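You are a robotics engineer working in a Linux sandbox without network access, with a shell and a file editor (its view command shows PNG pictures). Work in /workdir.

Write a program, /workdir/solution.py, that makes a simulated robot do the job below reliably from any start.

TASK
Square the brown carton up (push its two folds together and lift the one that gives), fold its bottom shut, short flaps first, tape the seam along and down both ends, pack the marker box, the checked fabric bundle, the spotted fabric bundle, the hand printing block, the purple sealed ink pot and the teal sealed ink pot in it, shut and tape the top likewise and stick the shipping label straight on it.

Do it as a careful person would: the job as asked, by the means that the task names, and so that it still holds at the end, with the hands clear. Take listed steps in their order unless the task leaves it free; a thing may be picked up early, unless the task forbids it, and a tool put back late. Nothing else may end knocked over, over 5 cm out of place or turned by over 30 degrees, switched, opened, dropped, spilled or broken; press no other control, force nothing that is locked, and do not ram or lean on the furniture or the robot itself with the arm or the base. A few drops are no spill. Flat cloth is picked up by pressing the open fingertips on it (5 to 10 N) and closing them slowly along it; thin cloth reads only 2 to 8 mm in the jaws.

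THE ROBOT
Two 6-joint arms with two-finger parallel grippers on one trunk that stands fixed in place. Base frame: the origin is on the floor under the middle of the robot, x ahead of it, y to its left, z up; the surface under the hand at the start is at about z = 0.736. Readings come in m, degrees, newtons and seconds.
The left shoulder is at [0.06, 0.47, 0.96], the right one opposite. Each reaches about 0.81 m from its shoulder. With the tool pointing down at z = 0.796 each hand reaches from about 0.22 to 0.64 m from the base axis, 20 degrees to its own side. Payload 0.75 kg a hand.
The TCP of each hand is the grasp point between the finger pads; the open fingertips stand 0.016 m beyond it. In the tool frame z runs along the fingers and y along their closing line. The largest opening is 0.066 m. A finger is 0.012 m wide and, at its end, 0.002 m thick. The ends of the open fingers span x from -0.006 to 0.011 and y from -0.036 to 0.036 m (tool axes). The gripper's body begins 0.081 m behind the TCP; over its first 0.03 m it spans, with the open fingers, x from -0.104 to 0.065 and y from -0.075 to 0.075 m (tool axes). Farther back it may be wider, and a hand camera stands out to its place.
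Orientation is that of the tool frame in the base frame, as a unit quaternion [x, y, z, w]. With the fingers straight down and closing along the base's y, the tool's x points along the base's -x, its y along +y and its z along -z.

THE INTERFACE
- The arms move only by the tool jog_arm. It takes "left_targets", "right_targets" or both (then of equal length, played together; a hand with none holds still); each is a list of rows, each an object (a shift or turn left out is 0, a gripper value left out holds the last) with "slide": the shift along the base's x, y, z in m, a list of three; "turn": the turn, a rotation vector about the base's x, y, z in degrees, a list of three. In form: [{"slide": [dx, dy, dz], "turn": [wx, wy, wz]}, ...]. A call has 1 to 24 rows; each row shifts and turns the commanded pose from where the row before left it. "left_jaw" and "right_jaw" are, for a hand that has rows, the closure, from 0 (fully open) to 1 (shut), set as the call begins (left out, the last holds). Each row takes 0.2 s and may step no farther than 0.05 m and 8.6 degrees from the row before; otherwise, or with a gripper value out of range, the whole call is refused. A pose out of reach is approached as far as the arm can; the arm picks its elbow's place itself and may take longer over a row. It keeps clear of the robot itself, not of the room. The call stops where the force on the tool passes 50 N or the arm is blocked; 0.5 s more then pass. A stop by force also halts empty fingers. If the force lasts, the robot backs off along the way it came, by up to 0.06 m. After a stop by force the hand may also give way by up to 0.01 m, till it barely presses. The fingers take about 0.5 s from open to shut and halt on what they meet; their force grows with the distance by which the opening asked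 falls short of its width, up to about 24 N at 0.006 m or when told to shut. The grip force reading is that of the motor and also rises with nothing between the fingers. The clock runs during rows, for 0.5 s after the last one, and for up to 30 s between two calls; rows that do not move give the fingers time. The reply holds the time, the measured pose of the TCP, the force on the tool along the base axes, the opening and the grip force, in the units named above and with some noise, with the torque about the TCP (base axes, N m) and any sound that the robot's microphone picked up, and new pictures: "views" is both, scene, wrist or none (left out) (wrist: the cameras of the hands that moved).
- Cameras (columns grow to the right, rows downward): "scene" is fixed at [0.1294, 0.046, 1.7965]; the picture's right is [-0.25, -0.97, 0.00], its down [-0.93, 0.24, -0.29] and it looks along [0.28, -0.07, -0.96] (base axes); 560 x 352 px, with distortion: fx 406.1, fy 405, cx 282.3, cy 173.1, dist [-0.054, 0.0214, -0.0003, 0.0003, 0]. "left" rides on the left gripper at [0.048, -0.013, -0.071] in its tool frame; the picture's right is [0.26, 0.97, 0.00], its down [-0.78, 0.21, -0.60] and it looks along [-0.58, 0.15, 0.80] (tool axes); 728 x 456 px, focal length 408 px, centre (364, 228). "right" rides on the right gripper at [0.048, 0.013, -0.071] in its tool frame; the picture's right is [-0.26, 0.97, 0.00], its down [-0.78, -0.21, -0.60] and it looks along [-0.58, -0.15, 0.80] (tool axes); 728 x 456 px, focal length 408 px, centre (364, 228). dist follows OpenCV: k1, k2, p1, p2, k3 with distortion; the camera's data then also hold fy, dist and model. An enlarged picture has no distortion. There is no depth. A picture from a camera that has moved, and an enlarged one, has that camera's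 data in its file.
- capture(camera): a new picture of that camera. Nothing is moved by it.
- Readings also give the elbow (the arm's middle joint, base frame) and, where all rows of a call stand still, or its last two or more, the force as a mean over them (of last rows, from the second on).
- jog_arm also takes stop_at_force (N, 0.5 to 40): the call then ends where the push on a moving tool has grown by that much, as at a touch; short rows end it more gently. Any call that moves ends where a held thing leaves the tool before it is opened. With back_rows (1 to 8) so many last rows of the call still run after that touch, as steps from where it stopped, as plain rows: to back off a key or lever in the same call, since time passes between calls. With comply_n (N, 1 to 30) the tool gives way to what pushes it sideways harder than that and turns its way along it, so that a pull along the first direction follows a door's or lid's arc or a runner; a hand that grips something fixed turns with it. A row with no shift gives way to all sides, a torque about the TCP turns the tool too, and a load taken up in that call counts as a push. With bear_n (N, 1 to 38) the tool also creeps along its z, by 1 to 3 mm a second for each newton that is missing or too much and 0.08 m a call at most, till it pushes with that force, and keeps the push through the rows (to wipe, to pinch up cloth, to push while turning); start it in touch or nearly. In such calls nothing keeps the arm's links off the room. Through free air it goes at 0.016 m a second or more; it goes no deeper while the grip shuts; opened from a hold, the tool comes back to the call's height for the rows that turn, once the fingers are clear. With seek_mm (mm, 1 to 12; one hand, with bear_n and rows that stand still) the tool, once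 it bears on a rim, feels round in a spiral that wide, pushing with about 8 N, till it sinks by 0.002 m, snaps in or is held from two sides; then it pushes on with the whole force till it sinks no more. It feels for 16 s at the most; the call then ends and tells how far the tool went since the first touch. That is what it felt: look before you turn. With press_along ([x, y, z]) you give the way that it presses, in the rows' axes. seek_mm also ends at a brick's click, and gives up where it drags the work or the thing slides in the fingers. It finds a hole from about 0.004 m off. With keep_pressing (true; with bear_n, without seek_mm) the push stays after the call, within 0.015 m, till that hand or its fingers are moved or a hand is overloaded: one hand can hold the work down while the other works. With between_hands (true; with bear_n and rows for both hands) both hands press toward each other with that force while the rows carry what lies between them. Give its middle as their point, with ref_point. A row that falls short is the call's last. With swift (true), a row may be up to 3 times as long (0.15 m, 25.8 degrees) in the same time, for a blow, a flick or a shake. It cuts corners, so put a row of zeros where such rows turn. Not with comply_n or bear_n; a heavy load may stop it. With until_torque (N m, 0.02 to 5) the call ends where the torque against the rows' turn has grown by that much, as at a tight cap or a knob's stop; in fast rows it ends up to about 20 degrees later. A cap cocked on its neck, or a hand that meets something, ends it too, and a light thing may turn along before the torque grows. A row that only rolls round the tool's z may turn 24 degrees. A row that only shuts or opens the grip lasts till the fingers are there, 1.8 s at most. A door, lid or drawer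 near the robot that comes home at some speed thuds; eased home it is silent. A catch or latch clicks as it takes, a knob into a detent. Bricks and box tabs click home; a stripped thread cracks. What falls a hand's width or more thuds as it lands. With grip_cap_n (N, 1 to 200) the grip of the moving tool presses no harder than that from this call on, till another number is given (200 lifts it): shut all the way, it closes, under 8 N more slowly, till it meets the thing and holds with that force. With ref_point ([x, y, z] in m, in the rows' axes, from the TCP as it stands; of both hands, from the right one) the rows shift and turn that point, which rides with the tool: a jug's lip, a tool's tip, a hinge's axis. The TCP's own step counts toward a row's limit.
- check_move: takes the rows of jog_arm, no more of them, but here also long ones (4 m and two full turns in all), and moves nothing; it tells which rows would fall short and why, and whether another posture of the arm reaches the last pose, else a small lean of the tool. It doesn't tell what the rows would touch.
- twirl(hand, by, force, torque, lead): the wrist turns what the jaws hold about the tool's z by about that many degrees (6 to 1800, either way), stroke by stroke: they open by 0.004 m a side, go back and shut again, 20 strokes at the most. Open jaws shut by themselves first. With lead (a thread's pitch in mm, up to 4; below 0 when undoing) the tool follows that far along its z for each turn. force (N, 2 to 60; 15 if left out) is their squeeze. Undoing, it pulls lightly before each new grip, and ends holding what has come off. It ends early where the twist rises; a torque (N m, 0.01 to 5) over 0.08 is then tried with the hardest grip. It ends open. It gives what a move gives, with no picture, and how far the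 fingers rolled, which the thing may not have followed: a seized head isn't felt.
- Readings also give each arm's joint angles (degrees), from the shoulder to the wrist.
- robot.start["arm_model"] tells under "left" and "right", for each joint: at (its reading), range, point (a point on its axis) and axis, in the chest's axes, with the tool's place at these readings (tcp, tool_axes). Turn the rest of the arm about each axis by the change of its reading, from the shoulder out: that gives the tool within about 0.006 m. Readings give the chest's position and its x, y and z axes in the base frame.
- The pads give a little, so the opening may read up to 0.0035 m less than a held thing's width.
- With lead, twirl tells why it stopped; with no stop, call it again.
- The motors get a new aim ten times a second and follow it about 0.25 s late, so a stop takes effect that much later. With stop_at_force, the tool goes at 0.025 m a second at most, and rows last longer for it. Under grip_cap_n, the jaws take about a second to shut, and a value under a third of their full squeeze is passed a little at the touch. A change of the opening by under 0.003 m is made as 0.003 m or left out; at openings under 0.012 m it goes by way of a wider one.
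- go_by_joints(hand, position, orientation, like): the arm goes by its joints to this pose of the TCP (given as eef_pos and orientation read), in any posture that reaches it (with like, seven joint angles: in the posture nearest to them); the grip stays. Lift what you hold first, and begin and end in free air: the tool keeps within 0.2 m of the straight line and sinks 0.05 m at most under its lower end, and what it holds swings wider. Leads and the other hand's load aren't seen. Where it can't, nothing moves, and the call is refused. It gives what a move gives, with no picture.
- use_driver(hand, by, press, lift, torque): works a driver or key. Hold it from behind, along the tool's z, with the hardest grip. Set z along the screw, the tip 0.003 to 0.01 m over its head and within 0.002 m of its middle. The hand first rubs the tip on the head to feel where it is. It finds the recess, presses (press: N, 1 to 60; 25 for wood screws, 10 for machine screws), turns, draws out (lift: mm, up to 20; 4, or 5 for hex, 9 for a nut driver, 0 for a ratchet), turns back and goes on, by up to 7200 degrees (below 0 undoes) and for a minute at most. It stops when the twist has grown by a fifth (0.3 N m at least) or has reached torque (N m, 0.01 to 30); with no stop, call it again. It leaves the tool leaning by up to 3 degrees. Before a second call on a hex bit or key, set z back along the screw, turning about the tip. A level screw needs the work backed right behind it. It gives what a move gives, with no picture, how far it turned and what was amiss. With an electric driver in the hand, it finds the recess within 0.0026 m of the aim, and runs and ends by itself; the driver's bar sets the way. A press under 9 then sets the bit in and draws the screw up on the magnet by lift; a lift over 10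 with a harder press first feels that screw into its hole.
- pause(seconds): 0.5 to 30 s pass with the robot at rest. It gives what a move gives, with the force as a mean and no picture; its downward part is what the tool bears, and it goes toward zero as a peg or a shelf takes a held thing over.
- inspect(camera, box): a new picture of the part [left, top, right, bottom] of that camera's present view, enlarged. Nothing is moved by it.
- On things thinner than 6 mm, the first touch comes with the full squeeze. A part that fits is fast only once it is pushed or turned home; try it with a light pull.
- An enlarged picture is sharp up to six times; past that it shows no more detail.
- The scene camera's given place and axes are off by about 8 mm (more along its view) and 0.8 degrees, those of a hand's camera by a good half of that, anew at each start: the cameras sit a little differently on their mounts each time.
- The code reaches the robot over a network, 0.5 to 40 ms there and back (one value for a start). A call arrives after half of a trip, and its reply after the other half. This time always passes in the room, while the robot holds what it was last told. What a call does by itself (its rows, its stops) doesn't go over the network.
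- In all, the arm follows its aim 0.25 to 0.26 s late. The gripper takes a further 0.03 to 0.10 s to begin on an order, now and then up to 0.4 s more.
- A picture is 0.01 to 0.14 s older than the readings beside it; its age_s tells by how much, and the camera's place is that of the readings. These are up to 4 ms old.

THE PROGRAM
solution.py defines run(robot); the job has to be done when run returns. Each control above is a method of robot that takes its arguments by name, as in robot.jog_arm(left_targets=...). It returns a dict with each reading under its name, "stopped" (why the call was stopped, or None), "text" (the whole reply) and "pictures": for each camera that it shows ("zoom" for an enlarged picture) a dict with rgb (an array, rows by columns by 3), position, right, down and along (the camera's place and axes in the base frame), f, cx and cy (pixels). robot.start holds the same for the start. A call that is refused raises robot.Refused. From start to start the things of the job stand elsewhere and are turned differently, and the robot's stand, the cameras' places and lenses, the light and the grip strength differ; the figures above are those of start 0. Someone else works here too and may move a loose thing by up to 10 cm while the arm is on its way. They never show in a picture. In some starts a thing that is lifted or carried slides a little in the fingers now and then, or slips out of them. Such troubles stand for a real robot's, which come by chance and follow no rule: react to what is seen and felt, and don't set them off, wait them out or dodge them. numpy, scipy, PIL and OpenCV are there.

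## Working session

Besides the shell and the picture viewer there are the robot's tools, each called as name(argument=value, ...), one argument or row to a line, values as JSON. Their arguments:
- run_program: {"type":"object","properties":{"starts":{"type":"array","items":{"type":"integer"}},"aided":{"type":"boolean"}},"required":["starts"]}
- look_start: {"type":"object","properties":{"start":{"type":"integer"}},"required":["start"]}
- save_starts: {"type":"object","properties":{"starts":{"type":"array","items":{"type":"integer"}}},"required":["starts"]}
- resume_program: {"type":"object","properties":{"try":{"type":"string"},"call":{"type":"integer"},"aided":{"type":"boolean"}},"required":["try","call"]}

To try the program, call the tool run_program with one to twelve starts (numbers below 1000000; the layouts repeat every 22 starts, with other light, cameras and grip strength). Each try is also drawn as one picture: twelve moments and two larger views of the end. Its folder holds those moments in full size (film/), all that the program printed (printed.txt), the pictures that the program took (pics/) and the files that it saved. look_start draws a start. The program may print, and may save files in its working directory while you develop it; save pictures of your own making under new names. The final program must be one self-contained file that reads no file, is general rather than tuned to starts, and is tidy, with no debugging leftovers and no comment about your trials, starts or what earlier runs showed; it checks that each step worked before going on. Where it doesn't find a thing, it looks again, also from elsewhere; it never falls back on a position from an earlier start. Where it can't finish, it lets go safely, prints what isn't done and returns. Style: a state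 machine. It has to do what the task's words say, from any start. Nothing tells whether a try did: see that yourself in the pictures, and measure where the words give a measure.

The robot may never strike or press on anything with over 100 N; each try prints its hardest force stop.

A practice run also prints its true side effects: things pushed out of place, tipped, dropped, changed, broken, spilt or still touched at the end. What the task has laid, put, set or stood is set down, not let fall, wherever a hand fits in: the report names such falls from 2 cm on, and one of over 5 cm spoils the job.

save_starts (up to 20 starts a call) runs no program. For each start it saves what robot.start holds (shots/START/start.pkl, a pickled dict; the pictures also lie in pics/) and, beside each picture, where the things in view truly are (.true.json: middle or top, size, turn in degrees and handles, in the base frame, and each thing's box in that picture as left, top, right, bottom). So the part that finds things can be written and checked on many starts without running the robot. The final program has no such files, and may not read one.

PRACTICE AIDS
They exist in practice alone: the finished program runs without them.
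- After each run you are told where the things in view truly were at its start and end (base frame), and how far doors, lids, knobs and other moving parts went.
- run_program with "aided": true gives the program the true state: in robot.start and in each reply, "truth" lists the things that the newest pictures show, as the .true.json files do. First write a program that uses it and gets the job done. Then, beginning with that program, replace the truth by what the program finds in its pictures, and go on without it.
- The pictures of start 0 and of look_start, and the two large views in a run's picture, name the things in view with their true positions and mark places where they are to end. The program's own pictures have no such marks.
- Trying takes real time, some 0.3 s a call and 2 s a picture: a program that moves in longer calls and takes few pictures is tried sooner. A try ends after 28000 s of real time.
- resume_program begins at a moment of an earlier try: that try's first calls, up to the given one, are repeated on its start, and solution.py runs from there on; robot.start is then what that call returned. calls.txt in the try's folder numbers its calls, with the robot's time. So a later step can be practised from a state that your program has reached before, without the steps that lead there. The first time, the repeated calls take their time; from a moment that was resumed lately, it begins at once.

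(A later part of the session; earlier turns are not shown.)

View /workdir/tmp/grid1.png

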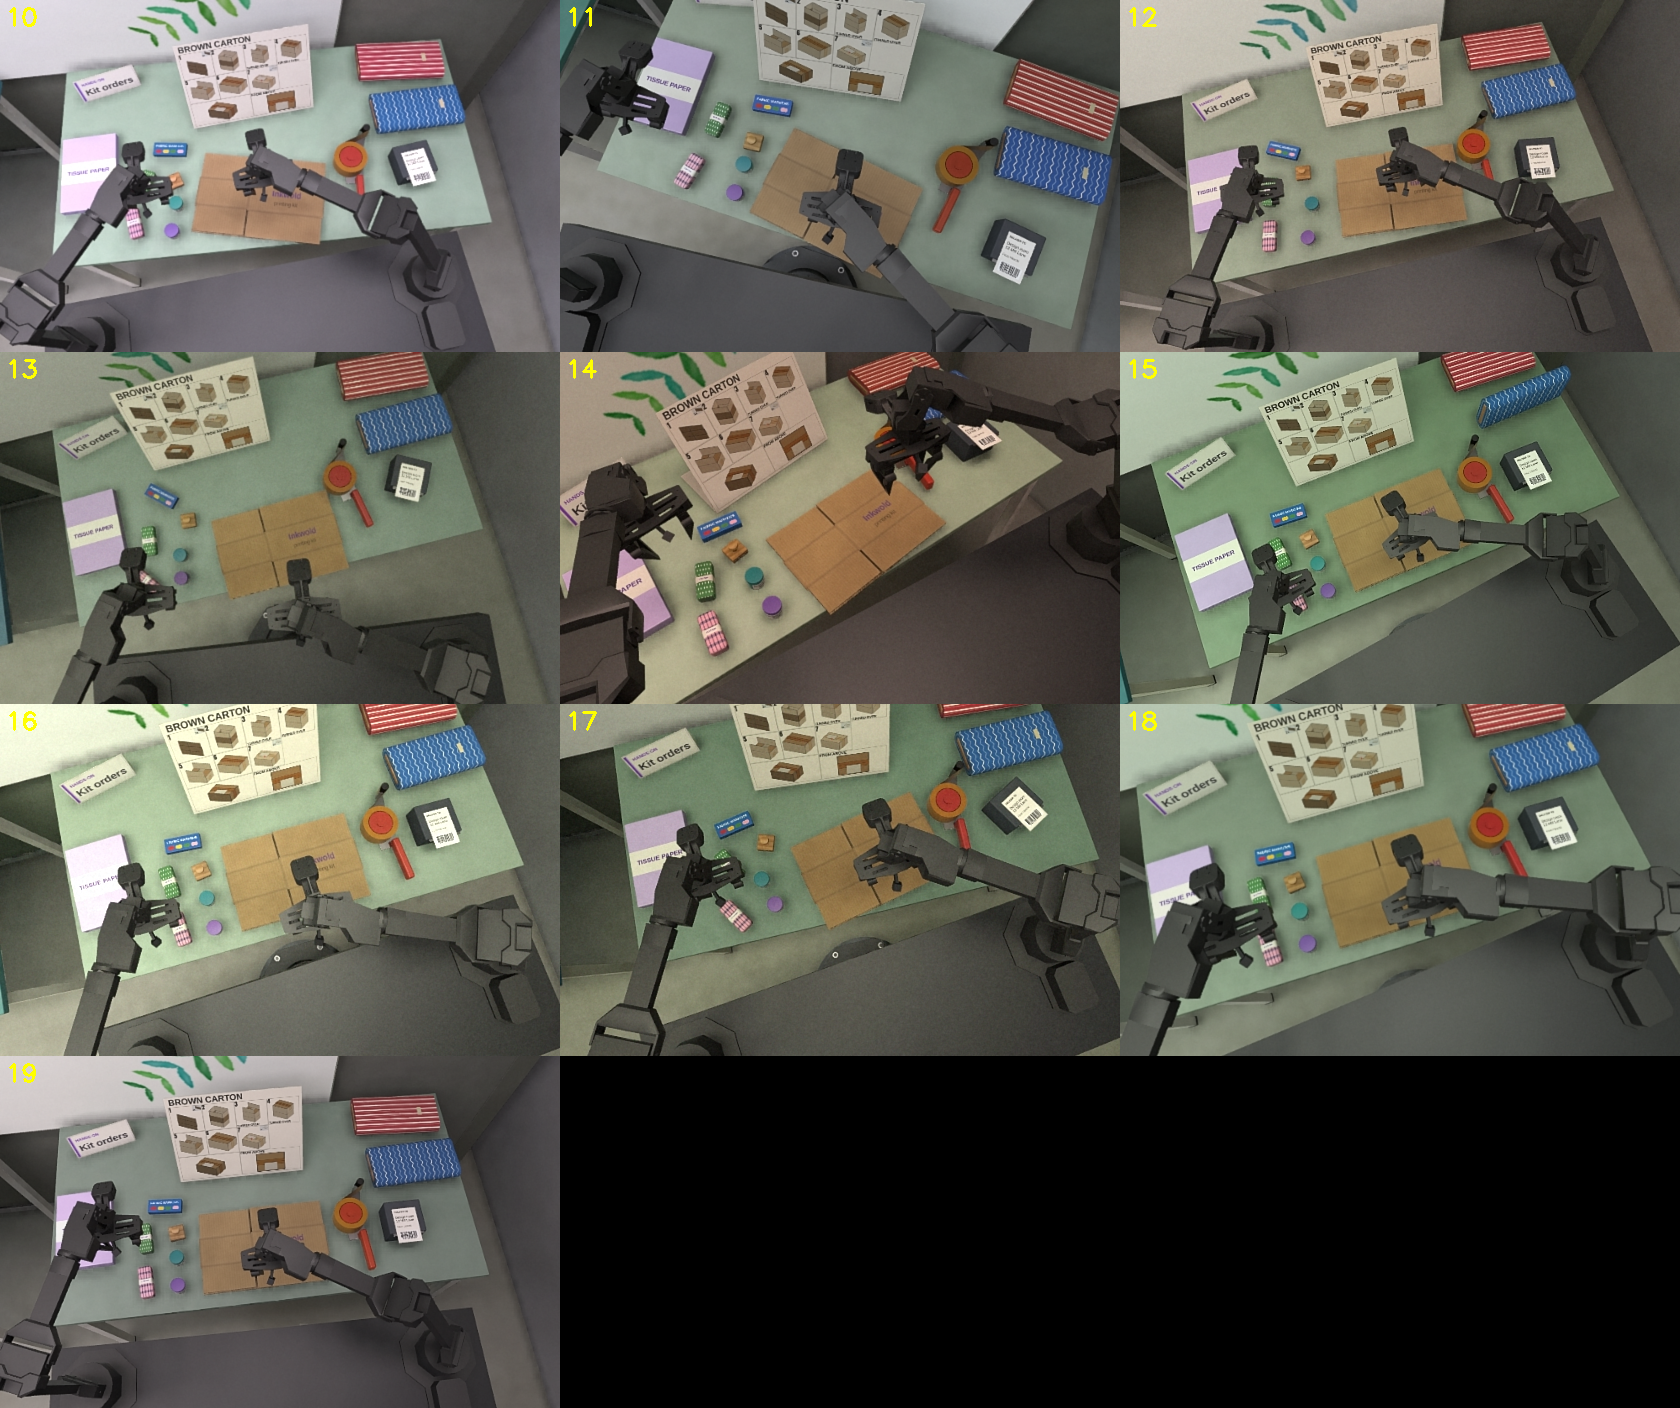

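```bash
cd /workdir; cat > solution.py <<'E'
import numpy as np, cv2, json
def run(robot):
    r=robot.jog_arm(left_targets=[{"slide":[-0.03,0.03,0.01]}]*4, right_targets=[{"slide":[0,-0.04,0.02]}]*4)
    print(r['text'])
    r=robot.jog_arm(right_targets=[{"slide":[-0.012,-0.045,0.0]}]*9,views='both')
    print(r['text'])
    for box in ([150,20,240,80],[225,10,315,70],[160,60,250,125],[230,50,320,115]):
        r=robot.inspect(camera='scene',box=box)
    for box in ([330,95,410,195],[380,100,450,170],[200,110,380,250]):
        r=robot.inspect(camera='scene',box=box)
    print(r['text'], r['pictures']['zoom']['rgb'].shape, {k:v for k,v in r['pictures']['zoom'].items() if k!='rgb'})
    import os
    print(os.getcwd(), os.listdir('.'))
E
```

```text
(no output)
```

run_program(
  starts=[8],
)

```text
start 8: the program ran to its end; ended at 4 s after 9 calls; force stops 0; side effects: none; picture: runs/003_start8/film.png
truly, at the start (base frame, m): brown carton middle [0.433, 0.107, 0.745], turned -84.0 degrees; marker box middle [0.584, 0.348, 0.753], turned -88.0 degrees; brown carton inside top [0.389, 0.102, 0.832], turned -84.0 degrees; checked fabric bundle middle [0.324, 0.387, 0.759], turned -79.0 degrees; spotted fabric bundle middle [0.468, 0.402, 0.759], turned -79.0 degrees; hand printing block middle [0.488, 0.303, 0.765], turned -76.0 degrees; sealed ink pot middle [0.309, 0.285, 0.764], turned -64.0 degrees; sealed ink pot middle [0.399, 0.294, 0.764], turned -64.0 degrees; shipping label middle [0.483, -0.431, 0.818], turned -84.0 degrees; brown carton back bottom flap middle [0.357, -0.072, 0.755], turned to 0.0 degrees (shut 90.0, open 0.0); brown carton back wall middle [0.45, -0.062, 0.755], turned to 178.0 degrees (shut 90.0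, open 0.0); brown carton front bottom flap middle [0.34, 0.097, 0.745], turned to 0.0 degrees (shut 90.0, open 0.0); brown carton left bottom flap middle [0.34, 0.133, 0.752], turned to 0.0 degrees (shut 90.0, open 0.0); brown carton left wall middle [0.429, 0.142, 0.752], turned to 2.0 degrees (shut 90.0, open 0.0); brown carton back top flap middle [0.544, -0.053, 0.755], turned to 0.0 degrees (shut 90.0, open 0.0); brown carton front top flap middle [0.526, 0.116, 0.745], turned to 0.0 degrees (shut 90.0, open 0.0)
truly, at the end (base frame, m): brown carton middle [0.433, 0.107, 0.745], turned -84.0 degrees; marker box middle [0.584, 0.348, 0.753], turned -88.0 degrees; brown carton inside top [0.389, 0.102, 0.832], turned -84.0 degrees; checked fabric bundle middle [0.324, 0.387, 0.759], turned -79.0 degrees; spotted fabric bundle middle [0.468, 0.402, 0.759], turned -79.0 degrees; hand printing block middle [0.488, 0.303, 0.765], turned -76.0 degrees; sealed ink pot middle [0.309, 0.285, 0.764], turned -64.0 degrees; sealed ink pot middle [0.399, 0.294, 0.764], turned -64.0 degrees; shipping label middle [0.483, -0.431, 0.818], turned -84.0 degrees; label feeder middle [0.509, -0.428, 0.781], turned -84.0 degrees; tissue paper pack middle [0.503, 0.601, 0.758], turned -82.0 degrees
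truly, parts that move: brown carton back bottom flap turns from 90 (shut) to 0 (open) degrees: 0 at the start, 0 to 0 on the way, 0 at the end; brown carton back wall turns from 90 (shut) to 0 (open) degrees: 178 at the start, 178 to 178 on the way, 178 at the end; brown carton front bottom flap turns from 90 (shut) to 0 (open) degrees: 0 at the start, 0 to 0 on the way, 0 at the end; brown carton left bottom flap turns from 90 (shut) to 0 (open) degrees: 0 at the start, 0 to 0 on the way, 0 at the end; brown carton left wall turns from 90 (shut) to 0 (open) degrees: 2 at the start, 2 to 2 on the way, 2 at the end; brown carton back top flap turns from 90 (shut) to 0 (open) degrees: 0 at the start, 0 to 0 on the way, 0 at the end; brown carton front top flap turns from 90 (shut) to 0 (open) degrees: 0 at the start, 0 to 0 on the way, 0 at the end
clock: 1.3
left_eef_pos: [0.2519, 0.4904, 1.108]
left_orientation: [0.0, 1.0, 0.0, -0.002]
left_ft_force: [6.3, 1.3, 3.7]
left_ft_torque: [-0.01, -0.25, 0.02]
left_opening: 0.0659
left_grip_force: 0.0
left_joint angles: [-6.1, -30.4, 0.0, 109.1, 0.0, 101.6, -6.1]
left_elbow: [-0.0399, 0.459, 1.2489]
right_eef_pos: [0.356, -0.1534, 1.0342]
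right_orientation: [0.0, 1.0, -0.005, -0.006]
right_ft_force: [9.5, 9.4, 2.9]
right_ft_torque: [0.13, -0.25, -0.04]
right_opening: 0.0659
right_grip_force: 0.0
right_joint angles: [46.9, 15.3, 0.0, 74.6, 0.1, 91.0, 46.8]
right_elbow: [0.153, -0.37, 1.2339]
left joints allow a turn about the tool's z of: [160.0, -180.0]
right joints allow a turn about the tool's z of: [120.0, -220.0]
chest position: [-0.0, 0.0001, 0.96]
chest axes: [[1.0, 0.0, 0.0], [0.0, 1.0, 0.0], [0.0, 0.0, 1.0]]
clock: 3.6
left_eef_pos: [0.2511, 0.4906, 1.1081]
left_orientation: [0.0, 1.0, 0.0, -0.003]
left_ft_force: [6.0, -0.7, 4.0]
left_ft_torque: [-0.01, -0.21, 0.01]
left_opening: 0.0659
left_grip_force: 0.1
left_joint angles: [-6.2, -30.5, 0.0, 109.1, 0.0, 101.7, -6.2]
left_elbow: [-0.0399, 0.459, 1.2489]
right_eef_pos: [0.2435, -0.5626, 1.0407]
right_orientation: [-0.001, 1.0, 0.005, -0.003]
right_ft_force: [-3.1, 1.3, -2.8]
right_ft_torque: [0.03, -0.18, 0.0]
right_opening: 0.0659
right_grip_force: 0.1
right_joint angles: [-27.1, -28.8, 0.0, 120.9, 0.3, 88.5, -27.3]
right_elbow: [-0.022, -0.428, 1.2517]
right joints allow a turn about the tool's z of: [200.0, -140.0]
chest position: [-0.0, 0.0001, 0.96]
chest axes: [[1.0, 0.0, 0.0], [0.0, 1.0, 0.0], [0.0, 0.0, 1.0]]
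2.48 times; it has an f, cx and cy of its own (350, 560, 3) {'position': array([0.0467, 0.0394, 2.1483]), 'right': array([-0.1226, -0.9925,  0.    ]), 'down': array([-0.9507,  0.1174, -0.287 ]), 'along': array([ 0.2848, -0.0352, -0.9579]), 'f': 1123.1, 'cx': 260.6, 'cy': 157.6, 'age_s': 0.09}
/workdir/runs/003_start8 ['.link', 'solution.py', 'printed.txt', 'pics']
```

```bash
cd /workdir; ls -R runs/003_start8; cat runs/003_start8/calls.txt; cat > montage.py <<'E'
import sys, cv2, numpy as np
out=sys.argv[1]; cols=int(sys.argv[2]); h=int(sys.argv[3])
ims=[]
for f in sys.argv[4:]:
    im=cv2.imread(f)
    if im is None: print('missing',f); continue
    im=cv2.resize(im,(int(im.shape[1]*h/im.shape[0]),h),interpolation=cv2.INTER_AREA if h<im.shape[0] else cv2.INTER_CUBIC)
    cv2.putText(im,f.split('/')[-1][:-4],(4,16),cv2.FONT_HERSHEY_SIMPLEX,0.55,(0,255,255),2)
    ims.append(im)
w=max(i.shape[1] for i in ims)
ims=[np.pad(i,((0,0),(0,w-i.shape[1]),(0,0))) for i in ims]
while len(ims)%cols: ims.append(np.zeros_like(ims[0]))
cv2.imwrite(out,np.vstack([np.hstack(ims[i:i+cols]) for i in range(0,len(ims),cols)]))
E
python3 montage.py tmp/m.png 3 450 runs/003_start8/pics/*zoom*.png
```

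```text
runs/003_start8:
calls.txt
film
film.png
pics
printed.txt
solution.py

runs/003_start8/film:
00_0s.png
01_0s.png
02_0s.png
03_4s.png
04_4s.png
05_4s.png
06_4s.png
07_4s.png
08_4s.png
09_4s.png
10_4s.png
11_4s.png

runs/003_start8/pics:
000_left.json
000_left.png
000_right.json
000_right.png
000_scene.json
000_scene.png
002_right.json
002_right.png
002_scene.json
002_scene.png
003_zoom.json
003_zoom.png
004_zoom.json
004_zoom.png
005_zoom.json
005_zoom.png
006_zoom.json
006_zoom.png
007_zoom.json
007_zoom.png
008_zoom.json
008_zoom.png
009_zoom.json
009_zoom.png
1 1.3 s jog_arm
2 3.6 s jog_arm
3 3.7 s inspect
4 3.7 s inspect
5 3.7 s inspect
6 3.7 s inspect
7 3.8 s inspect
8 3.8 s inspect
9 3.8 s inspect
```

View /workdir/tmp/m.png

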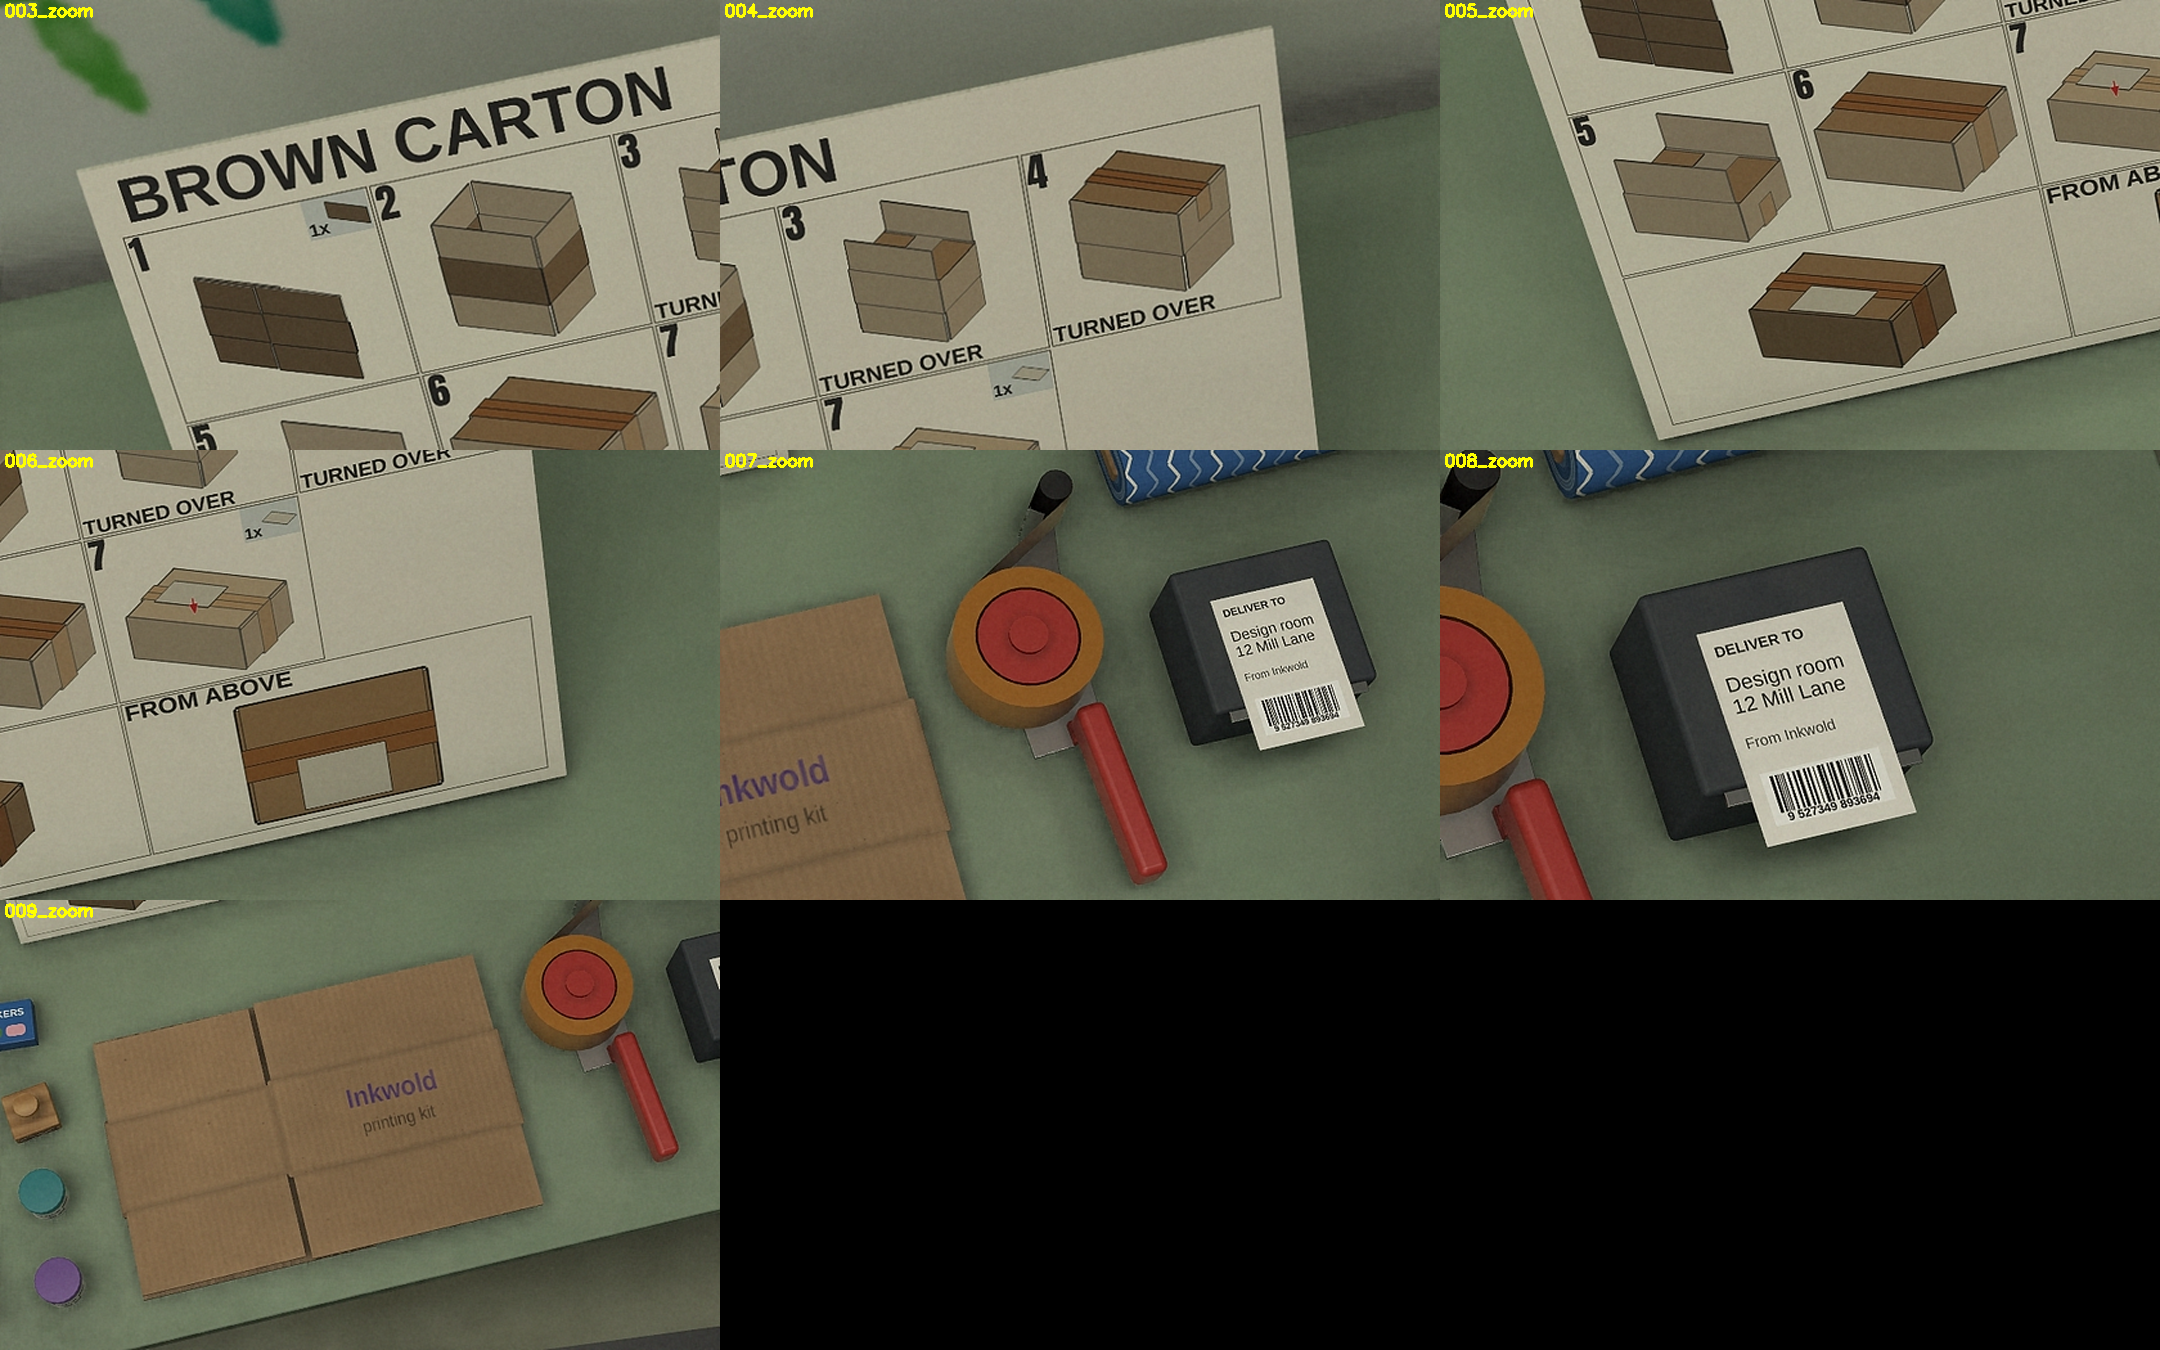

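View /workdir/runs/003_start8/film.png

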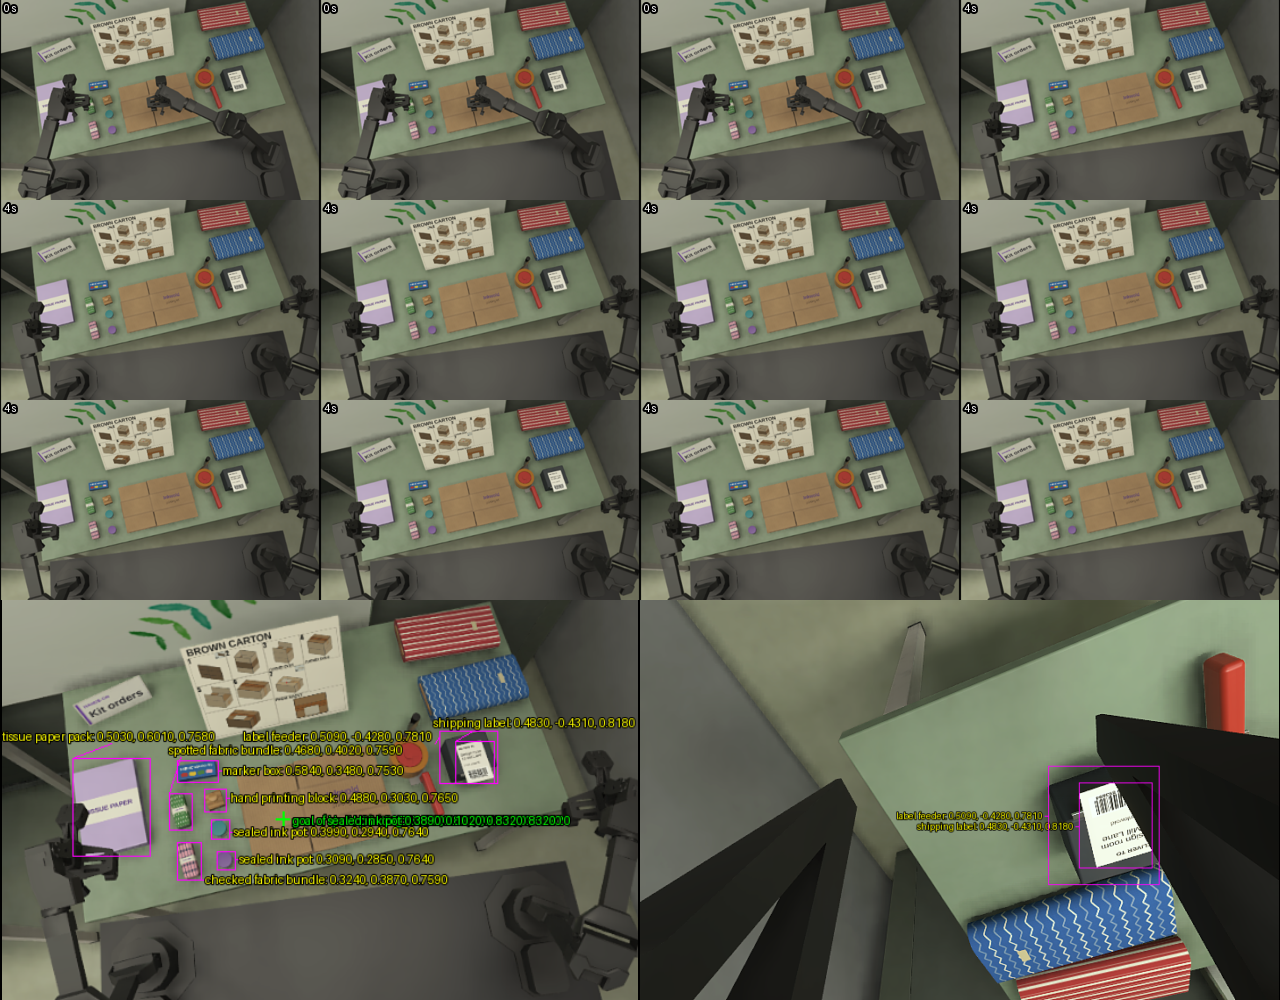

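```bash
cd /workdir; python3 - <<'E'
import pickle, numpy as np
np.set_printoptions(precision=4,suppress=True,linewidth=200)
for s in range(20):
    d=pickle.load(open(f'shots/{s}/start.pkl','rb'))
    p=d['pictures']['scene']
    print(s,d['left_eef_pos'],d['left_orientation'],d['right_eef_pos'],d['right_orientation'],p['position'],round(p['f']),p['rgb'].shape[:2], round(d['pictures']['left']['f'],1),d['pictures']['left']['rgb'].shape[:2], 'dist' in d['pictures']['left'])
import json
names={}
for s in range(20):
  for c in ('scene','left','right'):
    for x in json.load(open(f'/workdir/shots/{s}/pics/000_{c}.true.json'))['things']:
        names.setdefault(x['name'],[]).append(x)
for k,v in names.items(): print(k,len(v),{a:b for a,b in v[0].items() if a not in('box',)} if not 'carton' in k else '', set(str(x.get('size')) for x in v), set(str(x.get('tilt')) for x in v))
E
```

```text
0 [0.4166, 0.3572, 1.0287] [0.0, 1.0, 0.003, -0.008] [0.2834, -0.0506, 1.0562] [-0.003, 1.0, -0.008, -0.004] [0.1294 0.046  1.7965] 406 (352, 560) 408.5 (456, 728) False
1 [0.4097, 0.3442, 0.9772] [0.001, 1.0, 0.003, -0.007] [0.3452, -0.0668, 0.9726] [-0.003, 1.0, -0.008, -0.005] [ 0.2646 -0.1496  1.8268] 353 (352, 560) 408.5 (456, 728) False
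2 [0.4387, 0.3241, 0.9793] [0.001, 1.0, 0.002, -0.007] [0.3484, -0.0482, 1.0147] [-0.001, 1.0, -0.008, -0.006] [0.2489 0.2096 1.7827] 355 (352, 560) 408.5 (456, 728) False
3 [0.3452, 0.3413, 1.0725] [0.001, 1.0, 0.003, -0.007] [0.3522, -0.0106, 0.9521] [-0.001, 1.0, -0.009, -0.004] [0.1113 0.0425 1.8286] 406 (352, 560) 408.5 (456, 728) False
4 [0.3565, 0.3571, 0.9679] [0.001, 1.0, 0.003, -0.006] [0.3495, -0.0392, 1.0088] [-0.003, 1.0, -0.007, -0.006] [0.1836 0.1591 1.863 ] 355 (352, 560) 408.5 (456, 728) False
5 [0.4098, 0.3179, 1.061] [0.001, 1.0, 0.003, -0.006] [0.2857, -0.0324, 0.9458] [-0.002, 1.0, -0.007, -0.004] [0.2297 0.1104 1.8031] 359 (352, 560) 408.5 (456, 728) False
6 [0.3908, 0.3102, 1.0686] [0.0, 1.0, 0.003, -0.005] [0.2765, -0.0817, 1.0507] [-0.001, 1.0, -0.007, -0.003] [ 0.2608 -0.0273  1.8335] 386 (352, 560) 408.5 (456, 728) False
7 [0.3042, 0.1796, 1.0694] [0.001, 1.0, 0.004, -0.005] [0.3455, -0.0669, 1.0236] [-0.003, 1.0, -0.006, -0.004] [0.2067 0.0132 1.8203] 373 (352, 560) 408.5 (456, 728) False
8 [0.3664, 0.3722, 1.0671] [0.0, 1.0, 0.002, -0.008] [0.3518, 0.0021, 0.9543] [-0.002, 1.0, -0.009, -0.005] [0.0467 0.0394 2.1483] 452 (352, 560) 408.5 (456, 728) False
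9 [0.36, 0.329, 1.0762] [0.001, 1.0, 0.002, -0.006] [0.3496, -0.0445, 1.0122] [-0.002, 1.0, -0.007, -0.004] [ 0.2129 -0.0573  1.8294] 388 (352, 560) 408.5 (456, 728) False
10 [0.3481, 0.2311, 1.0661] [0.0, 1.0, 0.005, -0.006] [0.3459, -0.0676, 1.0233] [-0.002, 1.0, -0.007, -0.005] [-0.0308 -0.0392  2.1379] 452 (352, 560) 408.5 (456, 728) False
11 [0.445, 0.356, 1.0433] [0.001, 1.0, 0.002, -0.008] [0.3402, -0.0894, 1.0094] [-0.002, 1.0, -0.008, -0.004] [ 0.2681 -0.0928  1.8523] 402 (352, 560) 408.5 (456, 728) False
12 [0.381, 0.3506, 1.0202] [0.001, 1.0, 0.003, -0.007] [0.35, -0.0389, 1.0018] [-0.003, 1.0, -0.007, -0.005] [-0.0449  0.0483  2.1532] 452 (352, 560) 408.5 (456, 728) False
13 [0.346, 0.3091, 1.0501] [0.001, 1.0, 0.003, -0.006] [0.2855, -0.0384, 1.0711] [-0.002, 1.0, -0.009, -0.004] [ 0.3587 -0.0134  1.8823] 339 (352, 560) 408.5 (456, 728) False
14 [0.4231, 0.392, 0.9822] [0.001, 1.0, 0.001, -0.007] [0.2861, -0.037, 1.0697] [-0.002, 1.0, -0.008, -0.003] [-0.0847  0.2965  1.6341] 402 (352, 560) 408.5 (456, 728) False
15 [0.3615, 0.2694, 1.0042] [0.001, 1.0, 0.003, -0.007] [0.3447, -0.0682, 0.9949] [-0.003, 1.0, -0.007, -0.006] [0.1025 0.101  2.1344] 452 (352, 560) 408.5 (456, 728) False
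16 [0.3814, 0.3293, 0.9855] [0.001, 1.0, 0.004, -0.004] [0.2863, -0.024, 1.0167] [-0.003, 1.0, -0.007, -0.004] [0.2416 0.0827 1.8129] 360 (352, 560) 408.5 (456, 728) False
17 [0.4289, 0.2541, 0.9969] [0.001, 1.0, 0.003, -0.005] [0.3354, -0.107, 1.0476] [-0.003, 1.0, -0.007, -0.005] [0.2071 0.0425 1.8604] 386 (352, 560) 408.5 (456, 728) False
18 [0.333, 0.2524, 1.0712] [0.001, 1.0, 0.004, -0.005] [0.2787, -0.0722, 1.0317] [-0.003, 1.0, -0.007, -0.004] [0.1345 0.0408 1.7907] 390 (352, 560) 408.5 (456, 728) False
19 [0.3853, 0.3416, 1.0706] [0.001, 1.0, 0.003, -0.007] [0.2874, -0.0279, 1.0428] [-0.003, 1.0, -0.008, -0.004] [-0.0166  0.0028  2.1233] 452 (352, 560) 408.5 (456, 728) False
brown carton 60  {'[0.24, 0.101, 0.004]'} {'0'}
marker box 60 {'name': 'marker box', 'centre': [0.609, 0.271, 0.746], 'size': [0.11, 0.045, 0.02], 'yaw': -94.0, 'tilt': 0, 'foot_top_z': [0.736, 0.756]} {'[0.11, 0.045, 0.02]'} {'0'}
brown carton inside 60  {'[0.228, 0.158]'} {'None'}
checked fabric bundle 60 {'name': 'checked fabric bundle', 'centre': [0.354, 0.337, 0.752], 'size': [0.042, 0.1, 0.032], 'yaw': -85.0, 'tilt': 0, 'foot_top_z': [0.736, 0.768]} {'[0.042, 0.1, 0.032]'} {'0'}
spotted fabric bundle 60 {'name': 'spotted fabric bundle', 'centre': [0.499, 0.336, 0.752], 'size': [0.042, 0.1, 0.032], 'yaw': -85.0, 'tilt': 0, 'foot_top_z': [0.736, 0.768]} {'[0.042, 0.1, 0.032]'} {'0'}
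hand printing block 60 {'name': 'hand printing block', 'centre': [0.509, 0.236, 0.757], 'size': [0.048, 0.048, 0.043], 'yaw': -82.0, 'tilt': 0, 'foot_top_z': [0.736, 0.779]} {'[0.048, 0.048, 0.043]'} {'0'}
sealed ink pot 120 {'name': 'sealed ink pot', 'centre': [0.329, 0.237, 0.756], 'size': [0.044, 0.044, 0.041], 'yaw': -70.0, 'tilt': 0, 'foot_top_z': [0.736, 0.777]} {'[0.044, 0.044, 0.041]'} {'0'}
shipping label 60 {'name': 'shipping label', 'centre': [0.425, -0.494, 0.811], 'size': [0.076, 0.114, 0.0], 'yaw': -90.0, 'tilt': 0, 'foot_top_z': [0.81, 0.812]} {'[0.076, 0.114, 0.0]'} {'0'}
brown carton back bottom flap 60  {'None'} {'None'}
brown carton front bottom flap 60  {'None'} {'None'}
brown carton left bottom flap 60  {'None'} {'None'}
brown carton back wall 60  {'None'} {'None'}
tissue paper pack 15 {'name': 'tissue paper pack', 'centre': [0.555, 0.531, 0.751], 'size': [0.18, 0.26, 0.03], 'yaw': -88.0, 'tilt': 0, 'foot_top_z': [0.736, 0.766]} {'[0.18, 0.26, 0.03]'} {'0'}
brown carton left wall 60  {'None'} {'None'}
brown carton back top flap 48  {'None'} {'None'}
brown carton left top flap 12  {'None'} {'None'}
brown carton front top flap 45  {'None'} {'None'}
```

```bash
mkdir -p /workdir/dev; cd /workdir/dev; cat > base.py <<'E'
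import math
import numpy as np
import cv2
from scipy.spatial.transform import Rotation as Rot

HANDS = ("left", "right")
UP = np.array([0.0, 0.0, 1.0])
SHOULDER = {"left": np.array([0.06, 0.47, 0.96]), "right": np.array([0.06, -0.47, 0.96])}


def vec(*a):
    return np.array(a, float)


def unit(v):
    v = np.asarray(v, float)
    return v / np.linalg.norm(v)


def rot(axis, deg):
    return Rot.from_rotvec(unit(axis) * math.radians(deg)).as_matrix()


def rotvec(R):
    return np.degrees(Rot.from_matrix(R).as_rotvec())


def frame(z, y):
    """Tool axes with the fingers along z and the closing line as near to y as may be."""
    z = unit(z)
    y = unit(np.asarray(y, float) - z * np.dot(y, z))
    return np.column_stack([np.cross(y, z), y, z])


DOWN = frame([0, 0, -1], [0, 1, 0])


def fk(hand, q):
    """q: six joint angles in degrees (without the fixed one)."""
    s = -1.0 if hand == "left" else 1.0
    R0 = rot(UP, s * q[0])
    Ru = R0 @ rot([0, 1, 0], q[1])
    elbow = SHOULDER[hand] + Ru @ vec(0.06, 0, 0.3)
    Rf = Ru @ rot([0, 1, 0], q[2])
    wrist = elbow + Rf @ vec(0, 0, 0.3)
    R = Rf @ rot(UP, s * q[3]) @ rot([0, 1, 0], q[4]) @ rot(UP, s * q[5])
    return wrist + R @ vec(0, 0, 0.1997), R, elbow, wrist


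LIMITS = np.array([[-175, 175], [-104, 70], [2, 178], [-175, 175], [-105, 126], [-175, 175]], float)


def ik(hand, p, R, near=None):
    """Joint angles for a pose, and the margin to the nearest limit (degrees; below 0 if out of reach)."""
    s = -1.0 if hand == "left" else 1.0
    d = p - 0.1997 * R[:, 2] - SHOULDER[hand]
    a, b, c = math.hypot(0.06, 0.3), 0.3, float(np.linalg.norm(d))
    over = c - (a + b)
    c = min(c, a + b - 1e-6)
    head = math.degrees(math.atan2(d[1], d[0]))
    lean = math.degrees(math.atan2(math.hypot(d[0], d[1]), d[2]))
    q1 = lean - math.degrees(math.acos((a * a + c * c - b * b) / (2 * a * c))) - 11.31
    q2 = 180 - math.degrees(math.acos((a * a + b * b - c * c) / (2 * a * b))) + 11.31
    W = (rot(UP, head) @ rot([0, 1, 0], q1 + q2)).T @ R
    q4 = math.degrees(math.acos(np.clip(W[2, 2], -1, 1)))
    q3 = math.degrees(math.atan2(W[1, 2], W[0, 2]))
    q5 = math.degrees(math.atan2(W[2, 1], -W[2, 0]))
    wrap = lambda x: (x + 180) % 360 - 180
    options = [vec(s * head, q1, q2, s * q3, q4, s * q5),
               vec(s * head, q1, q2, wrap(s * q3 + 180), -q4, wrap(s * q5 + 180))]
    if near is None:
        q = options[0]
    else:
        options = [near + wrap(o - near) for o in options]
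        q = min(options, key=lambda o: np.abs(o - near).sum())
    margin = float(min((q - LIMITS[:, 0]).min(), (LIMITS[:, 1] - q).min()))
    return q, (margin if over < 0 else -1000 * over)
E
cat > t.py <<'E'
from base import *
import pickle
np.set_printoptions(precision=4,suppress=True,linewidth=200)
for s in (0,5):
  d=pickle.load(open(f'../shots/{s}/start.pkl','rb'))
  for h in HANDS:
    q=np.delete(d[h+'_joint angles'],2)
    p,R,e,w=fk(h,q)
    Rm=Rot.from_quat(d[h+'_orientation']).as_matrix()
    print(p-d[h+'_eef_pos'],rotvec(R@Rm.T),e-d[h+'_elbow'],ik(h,np.array(d[h+'_eef_pos']),Rm),q)
E
python3 t.py
cat > explore.py <<'E'

import pickle, time
np.set_printoptions(precision=4,suppress=True,linewidth=200)
CAM={'left':(vec(0.048,-0.013,-0.071),np.column_stack([[0.26,0.97,0],[-0.78,0.21,-0.60],[-0.58,0.15,0.80]])),
     'right':(vec(0.048,0.013,-0.071),np.column_stack([[-0.26,0.97,0],[-0.78,-0.21,-0.60],[-0.58,-0.15,0.80]]))}
class Bot:
    def __init__(s,robot):
        s.robot=robot; s.r=robot.start; s.log=[]; s.n=0
        s.cmd={h:s.pose(h) for h in HANDS}
        s.note('start',{},s.r)
    def note(s,name,kw,r):
        s.log.append(dict(n=s.n,name=name,kw=kw,cmd={h:(s.cmd[h][0].copy(),s.cmd[h][1].copy()) for h in HANDS},
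            r={k:v for k,v in r.items() if k!='pictures'},pics={k:{a:b for a,b in v.items() if a!='rgb'} for k,v in (r.get('pictures') or {}).items()}))
    def save(s):
        pickle.dump(s.log,open('log.pkl','wb'))
    def call(s,name,**kw):
        s.n+=1
        r=getattr(s.robot,name)(**kw)
        if 'left_eef_pos' in r: s.r=r
        s.note(name,kw,r)
        return r
    def pose(s,h):
        return np.array(s.r[h+'_eef_pos']),Rot.from_quat(s.r[h+'_orientation']).as_matrix()
    def force(s,h): return np.array(s.r[h+'_ft_force'])
    def q(s,h): return np.delete(s.r[h+'_joint angles'],2)
    def path(s,paths,speed=0.2,turn=35,**kw):
        """paths: hand -> list of poses (equal length); each leg is split into rows"""
        rows={h:[] for h in paths}; poses={h:[] for h in paths}
        cur={h:s.cmd[h] for h in paths}
        for i in range(len(next(iter(paths.values())))):
            n=1
            leg={}
            for h in paths:
                p,R=paths[h][i]
                p=cur[h][0] if p is None else np.asarray(p,float); R=cur[h][1] if R is None else R
                leg[h]=(p-cur[h][0],rotvec(R@cur[h][1].T))
                n=max(n,math.ceil(np.linalg.norm(leg[h][0])/min(0.049,speed*0.2)),math.ceil(np.linalg.norm(leg[h][1])/min(8.4,turn*0.2)))
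                cur[h]=(p,R)
            for h in paths:
                rows[h]+=[{'slide':(leg[h][0]/n).tolist(),'turn':(leg[h][1]/n).tolist()}]*n
        total=len(next(iter(rows.values())))
        views=kw.pop('views',None)
        for a in range(0,total,24):
            k=dict(kw)
            if views and a+24>=total: k['views']=views
            for h in paths:
                k[h+'_targets']=rows[h][a:a+24]
                p,R=s.cmd[h]
                for row in rows[h][a:a+24]:
                    p=p+row['slide']; R=Rot.from_rotvec(np.radians(row['turn'])).as_matrix()@R
                s.cmd[h]=(p,R)
            r=s.call('jog_arm',**k)
            if r['stopped']:
                print('  stopped:',r['stopped'])
                for h in paths: s.cmd[h]=s.pose(h)
                break
        return r
    def move(s,h,p=None,R=None,jaw=None,**kw):
        if jaw is not None: kw[h+'_jaw']=jaw
        return s.path({h:[(p,R)]},**kw)
    def both(s,L,Rr,**kw):
        return s.path({'left':[L],'right':[Rr]},**kw)
    def jaw(s,h,v,**kw):
        return s.move(h,jaw=v,**kw)
    def joints(s,h,p,R,like=None):
        kw=dict(hand=h,position=list(map(float,p)),orientation=Rot.from_matrix(R).as_quat().tolist())
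        if like is not None: kw['like']=np.insert(like,2,0).tolist()
        s.cmd[h]=(np.array(p,float),R)
        return s.call('go_by_joints',**kw)
    def show(s,tag,hands=HANDS):
        for h in hands:
            p,R=s.pose(h)
            print(f'{s.n:3d} {tag} {h[0]} p',p,'err',np.round((p-s.cmd[h][0])*1000,1),'rerr',np.round(rotvec(R@s.cmd[h][1].T),1),'F',s.force(h),'op',s.r[h+'_opening'],'q',np.round(s.q(h)))
    def cap(s,cam):
        return s.call('capture',camera=cam)['pictures'][cam]
    def zoom(s,cam,box):
        return s.call('inspect',camera=cam,box=[int(b) for b in box])['pictures']['zoom']
def project(pic,P):
    d=np.asarray(P,float)-pic['position']
    x,y,z=d@pic['right'],d@pic['down'],d@pic['along']
    x,y=x/z,y/z
    if pic.get('dist') is not None:
        k1,k2,p1,p2,k3=pic['dist']; r2=x*x+y*y; g=1+r2*(k1+r2*(k2+r2*k3))
        x,y=x*g+2*p1*x*y+p2*(r2+2*x*x),y*g+p1*(r2+2*y*y)+2*p2*x*y
    return np.stack([pic['cx']+pic['f']*x,pic['cy']+pic.get('fy',pic['f'])*y],-1)
def aim(h,eye,target,up=UP,pix=(364,150)):
    """tool pose that puts the camera at eye with target at pixel pix; tool -x towards up"""
    c,C=CAM[h]
    d=unit(C@vec((pix[0]-364)/408,(pix[1]-228)/408,1))
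    A=frame(d,[0,1,0])
    t=unit(np.asarray(target,float)-eye)
    B=frame(t,np.cross(up,t))
    R=B@A.T
    return np.asarray(eye,float)-R@c,R
def run(robot):
    b=Bot(robot)
    try: main(b)
    finally: b.save()
E
cat > mk.sh <<'E'
#!/bin/bash
cd /workdir/dev; cat base.py explore.py "$@" > ../solution.py
E
chmod +x mk.sh
cat > e1.py <<'E'

def main(b):
    print(b.call('check_move',right_targets=[{'slide':[0.5,0,0]}])['text'])
    b.both((vec(0.3,0.45,1.05),DOWN),(vec(0.3,-0.45,1.05),DOWN),views='scene')
    b.show('park')
    G=vec(0.52,-0.33,0.77)
    sc=b.r['pictures']['scene']
    u=project(sc,G)
    b.zoom('scene',[u[0]-45,u[1]-50,u[0]+45,u[1]+10])
    b.zoom('scene',[u[0]-45,u[1]-5,u[0]+45,u[1]+60])
    N=vec(0.62,-0.36,0.765)
    for eye,up,T in ((vec(0.58,-0.35,0.99),vec(1,0,0),vec(0.58,-0.35,0.76)),(vec(0.42,-0.35,0.99),vec(1,0,0),vec(0.42,-0.35,0.76)),(vec(0.55,-0.23,0.96),vec(1,0,0),N),(vec(0.55,-0.48,0.96),vec(1,0,0),N)):
        p,R=aim('right',eye,T,up,pix=(364,130))
        print(p,ik('right',p,R))
        b.move('right',p,R,views='wrist'); b.show('look',['right'])
        u=project(b.r['pictures']['right'],T)
        b.zoom('right',[u[0]-140,max(0,u[1]-90),u[0]+140,u[1]+90])
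E
./mk.sh e1.py; cat > t.py <<'E'
exec(open('/workdir/solution.py').read())
N=vec(0.62,-0.36,0.765)
for eye,up,T in ((vec(0.58,-0.35,0.99),vec(1,0,0),vec(0.58,-0.35,0.76)),(vec(0.42,-0.35,0.99),vec(1,0,0),vec(0.42,-0.35,0.76)),(vec(0.55,-0.23,0.96),vec(1,0,0),N),(vec(0.55,-0.48,0.96),vec(1,0,0),N)):
        p,R=aim('right',eye,T,up,pix=(364,130))
        print(p,R[:,2],R[:,0],ik('right',p,R))
E
python3 t.py
```

```text
[ 0.0005 -0.0001 -0.0001] [ 0.0519  0.007  -0.1086] [ 0.0004  0.     -0.0005] (array([17.5804,  3.5897, 91.6283, -0.051 , 85.7597, 17.5846]), 40.24029665960779) [17.6  3.7 91.5 -0.1 85.8 17.5]
[ 0.0006  0.0001 -0.0002] [-0.0526  0.0618 -0.0441] [ 0.0006  0.0001 -0.0003] (array([ 61.9696,  25.4473,  54.8123,  -0.0298, 100.7648,  61.6205]), 25.235186361022357) [ 61.9  25.6  54.6   0.  100.9  61.6]
[ 0.0005 -0.0002  0.0001] [-0.0265  0.0469 -0.0851] [ 0.001  -0.0001 -0.0001] (array([23.5221,  4.6618, 84.0869, -0.0416, 92.0188, 23.4063]), 33.98117931665794) [23.5  4.8 83.9  0.  92.1 23.3]
[-0.0001  0.0002  0.    ] [-0.0396  0.0907  0.0557] [0.0005 0.0003 0.    ] (array([62.7015, 29.327 , 69.6264,  0.038 , 81.9696, 62.4667]), 40.67296006438816) [62.7 29.4 69.5  0.1 82.1 62.4]
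[ 0.5971 -0.3548  0.9051] [-0.384   0.0895 -0.919 ] [-0.9233 -0.0372  0.3822] (array([  9.0113,  66.8887,  11.5182,  10.1832, 122.8524,  11.8276]), -28.650869973026683)
[ 0.4371 -0.3548  0.9051] [-0.384   0.0895 -0.919 ] [-0.9233 -0.0372  0.3822] (array([12.107 , 26.2515, 86.0514,  9.6749, 88.9258,  8.9971]), 37.07423840749145)
[ 0.5906 -0.2764  0.8991] [-0.1049 -0.4749 -0.8737] [-0.9941  0.0256  0.1055] (array([ 27.6083,  68.2477,  11.5182, -24.8378, 117.6032,  19.2807]), -26.790177925792413)
[ 0.5911 -0.4442  0.8926] [-0.0985  0.5956 -0.7972] [-0.9947 -0.0818  0.0619] (array([ -9.5961,  48.679 ,  53.0922,  34.829 ,  91.7019, -16.2838]), 21.321022926677976)
```

```bash
cd /workdir/dev; cat > e1.py <<'E'

def best_aim(h,eye,T,pix=(364,130),near=None):
    best=None
    for a in range(0,360,10):
        up=vec(math.cos(math.radians(a)),math.sin(math.radians(a)),0.3)
        p,R=aim(h,eye,T,up,pix)
        q,m=ik(h,p,R)
        sc=min(m,20)-abs(q[5])*0.03-abs(q[3])*0.03-(100 if p[2]<0.85 else 0)
        if best is None or sc>best[0]: best=(sc,p,R,q,m)
    return best[1:]
N=vec(0.60,-0.36,0.765)
VIEWS=((vec(0.53,-0.36,0.99),vec(0.58,-0.35,0.76)),(vec(0.42,-0.35,0.99),vec(0.42,-0.35,0.76)),(vec(0.50,-0.22,0.95),N),(vec(0.55,-0.50,0.96),N),(vec(0.47,-0.15,0.92),vec(0.5,-0.33,0.76)))
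def main(b):
    print(b.call('check_move',right_targets=[{'slide':[0.5,0,0]}])['text'])
    b.both((vec(0.3,0.45,1.05),DOWN),(vec(0.3,-0.45,1.05),DOWN),views='scene')
    b.show('park')
    G=vec(0.52,-0.33,0.77)
    sc=b.r['pictures']['scene']
    u=project(sc,G)
    b.zoom('scene',[u[0]-45,u[1]-50,u[0]+45,u[1]+10])
    b.zoom('scene',[u[0]-45,u[1]-5,u[0]+45,u[1]+60])
    for eye,T in VIEWS:
        p,R,q,m=best_aim('right',eye,T)
        b.move('right',p,R,views='wrist'); b.show('look',['right'])
        u=project(b.r['pictures']['right'],T)
        b.zoom('right',[u[0]-160,max(0,u[1]-100),u[0]+160,u[1]+100])
E
./mk.sh e1.py; cat > t.py <<'E'
exec(open('/workdir/solution.py').read())
for eye,T in VIEWS:
        p,R,q,m=best_aim('right',eye,T)
        print(p,R[:,2],R[:,0],q,m)
E
python3 t.py
```

```text
[ 0.5652 -0.3582  0.9108] [-0.1898  0.0619 -0.9799] [-0.9623 -0.2097  0.1732] [10.3727 44.5549 50.2582  5.4767 95.3206 -1.3925] 25.445120006295923
[ 0.4376 -0.3518  0.9051] [-0.3937  0.0214 -0.919 ] [-0.9028 -0.197   0.3822] [14.0233 27.3743 84.1667  6.6735 90.7472  1.6833] 35.25275918825457
[ 0.5482 -0.2694  0.8976] [ 0.0311 -0.4717 -0.8812] [-0.992   0.0934 -0.085 ] [ 31.4514  49.5246  47.2824 -24.9187  96.5236  38.1037] 20.47539420017904
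[ 0.5772 -0.4646  0.8857] [-0.0472  0.8075 -0.5879] [-0.799   0.3227  0.5074] [-16.4841  49.8469  60.5324  49.6417  93.0094  10.8574] 20.153135167687026
[ 0.4874 -0.2231  0.8768] [-0.0566 -0.4616 -0.8853] [-0.6514  0.689  -0.3176] [ 37.6988  47.46    55.0584 -19.4695  97.3196  88.6707] 22.54003730074134
```

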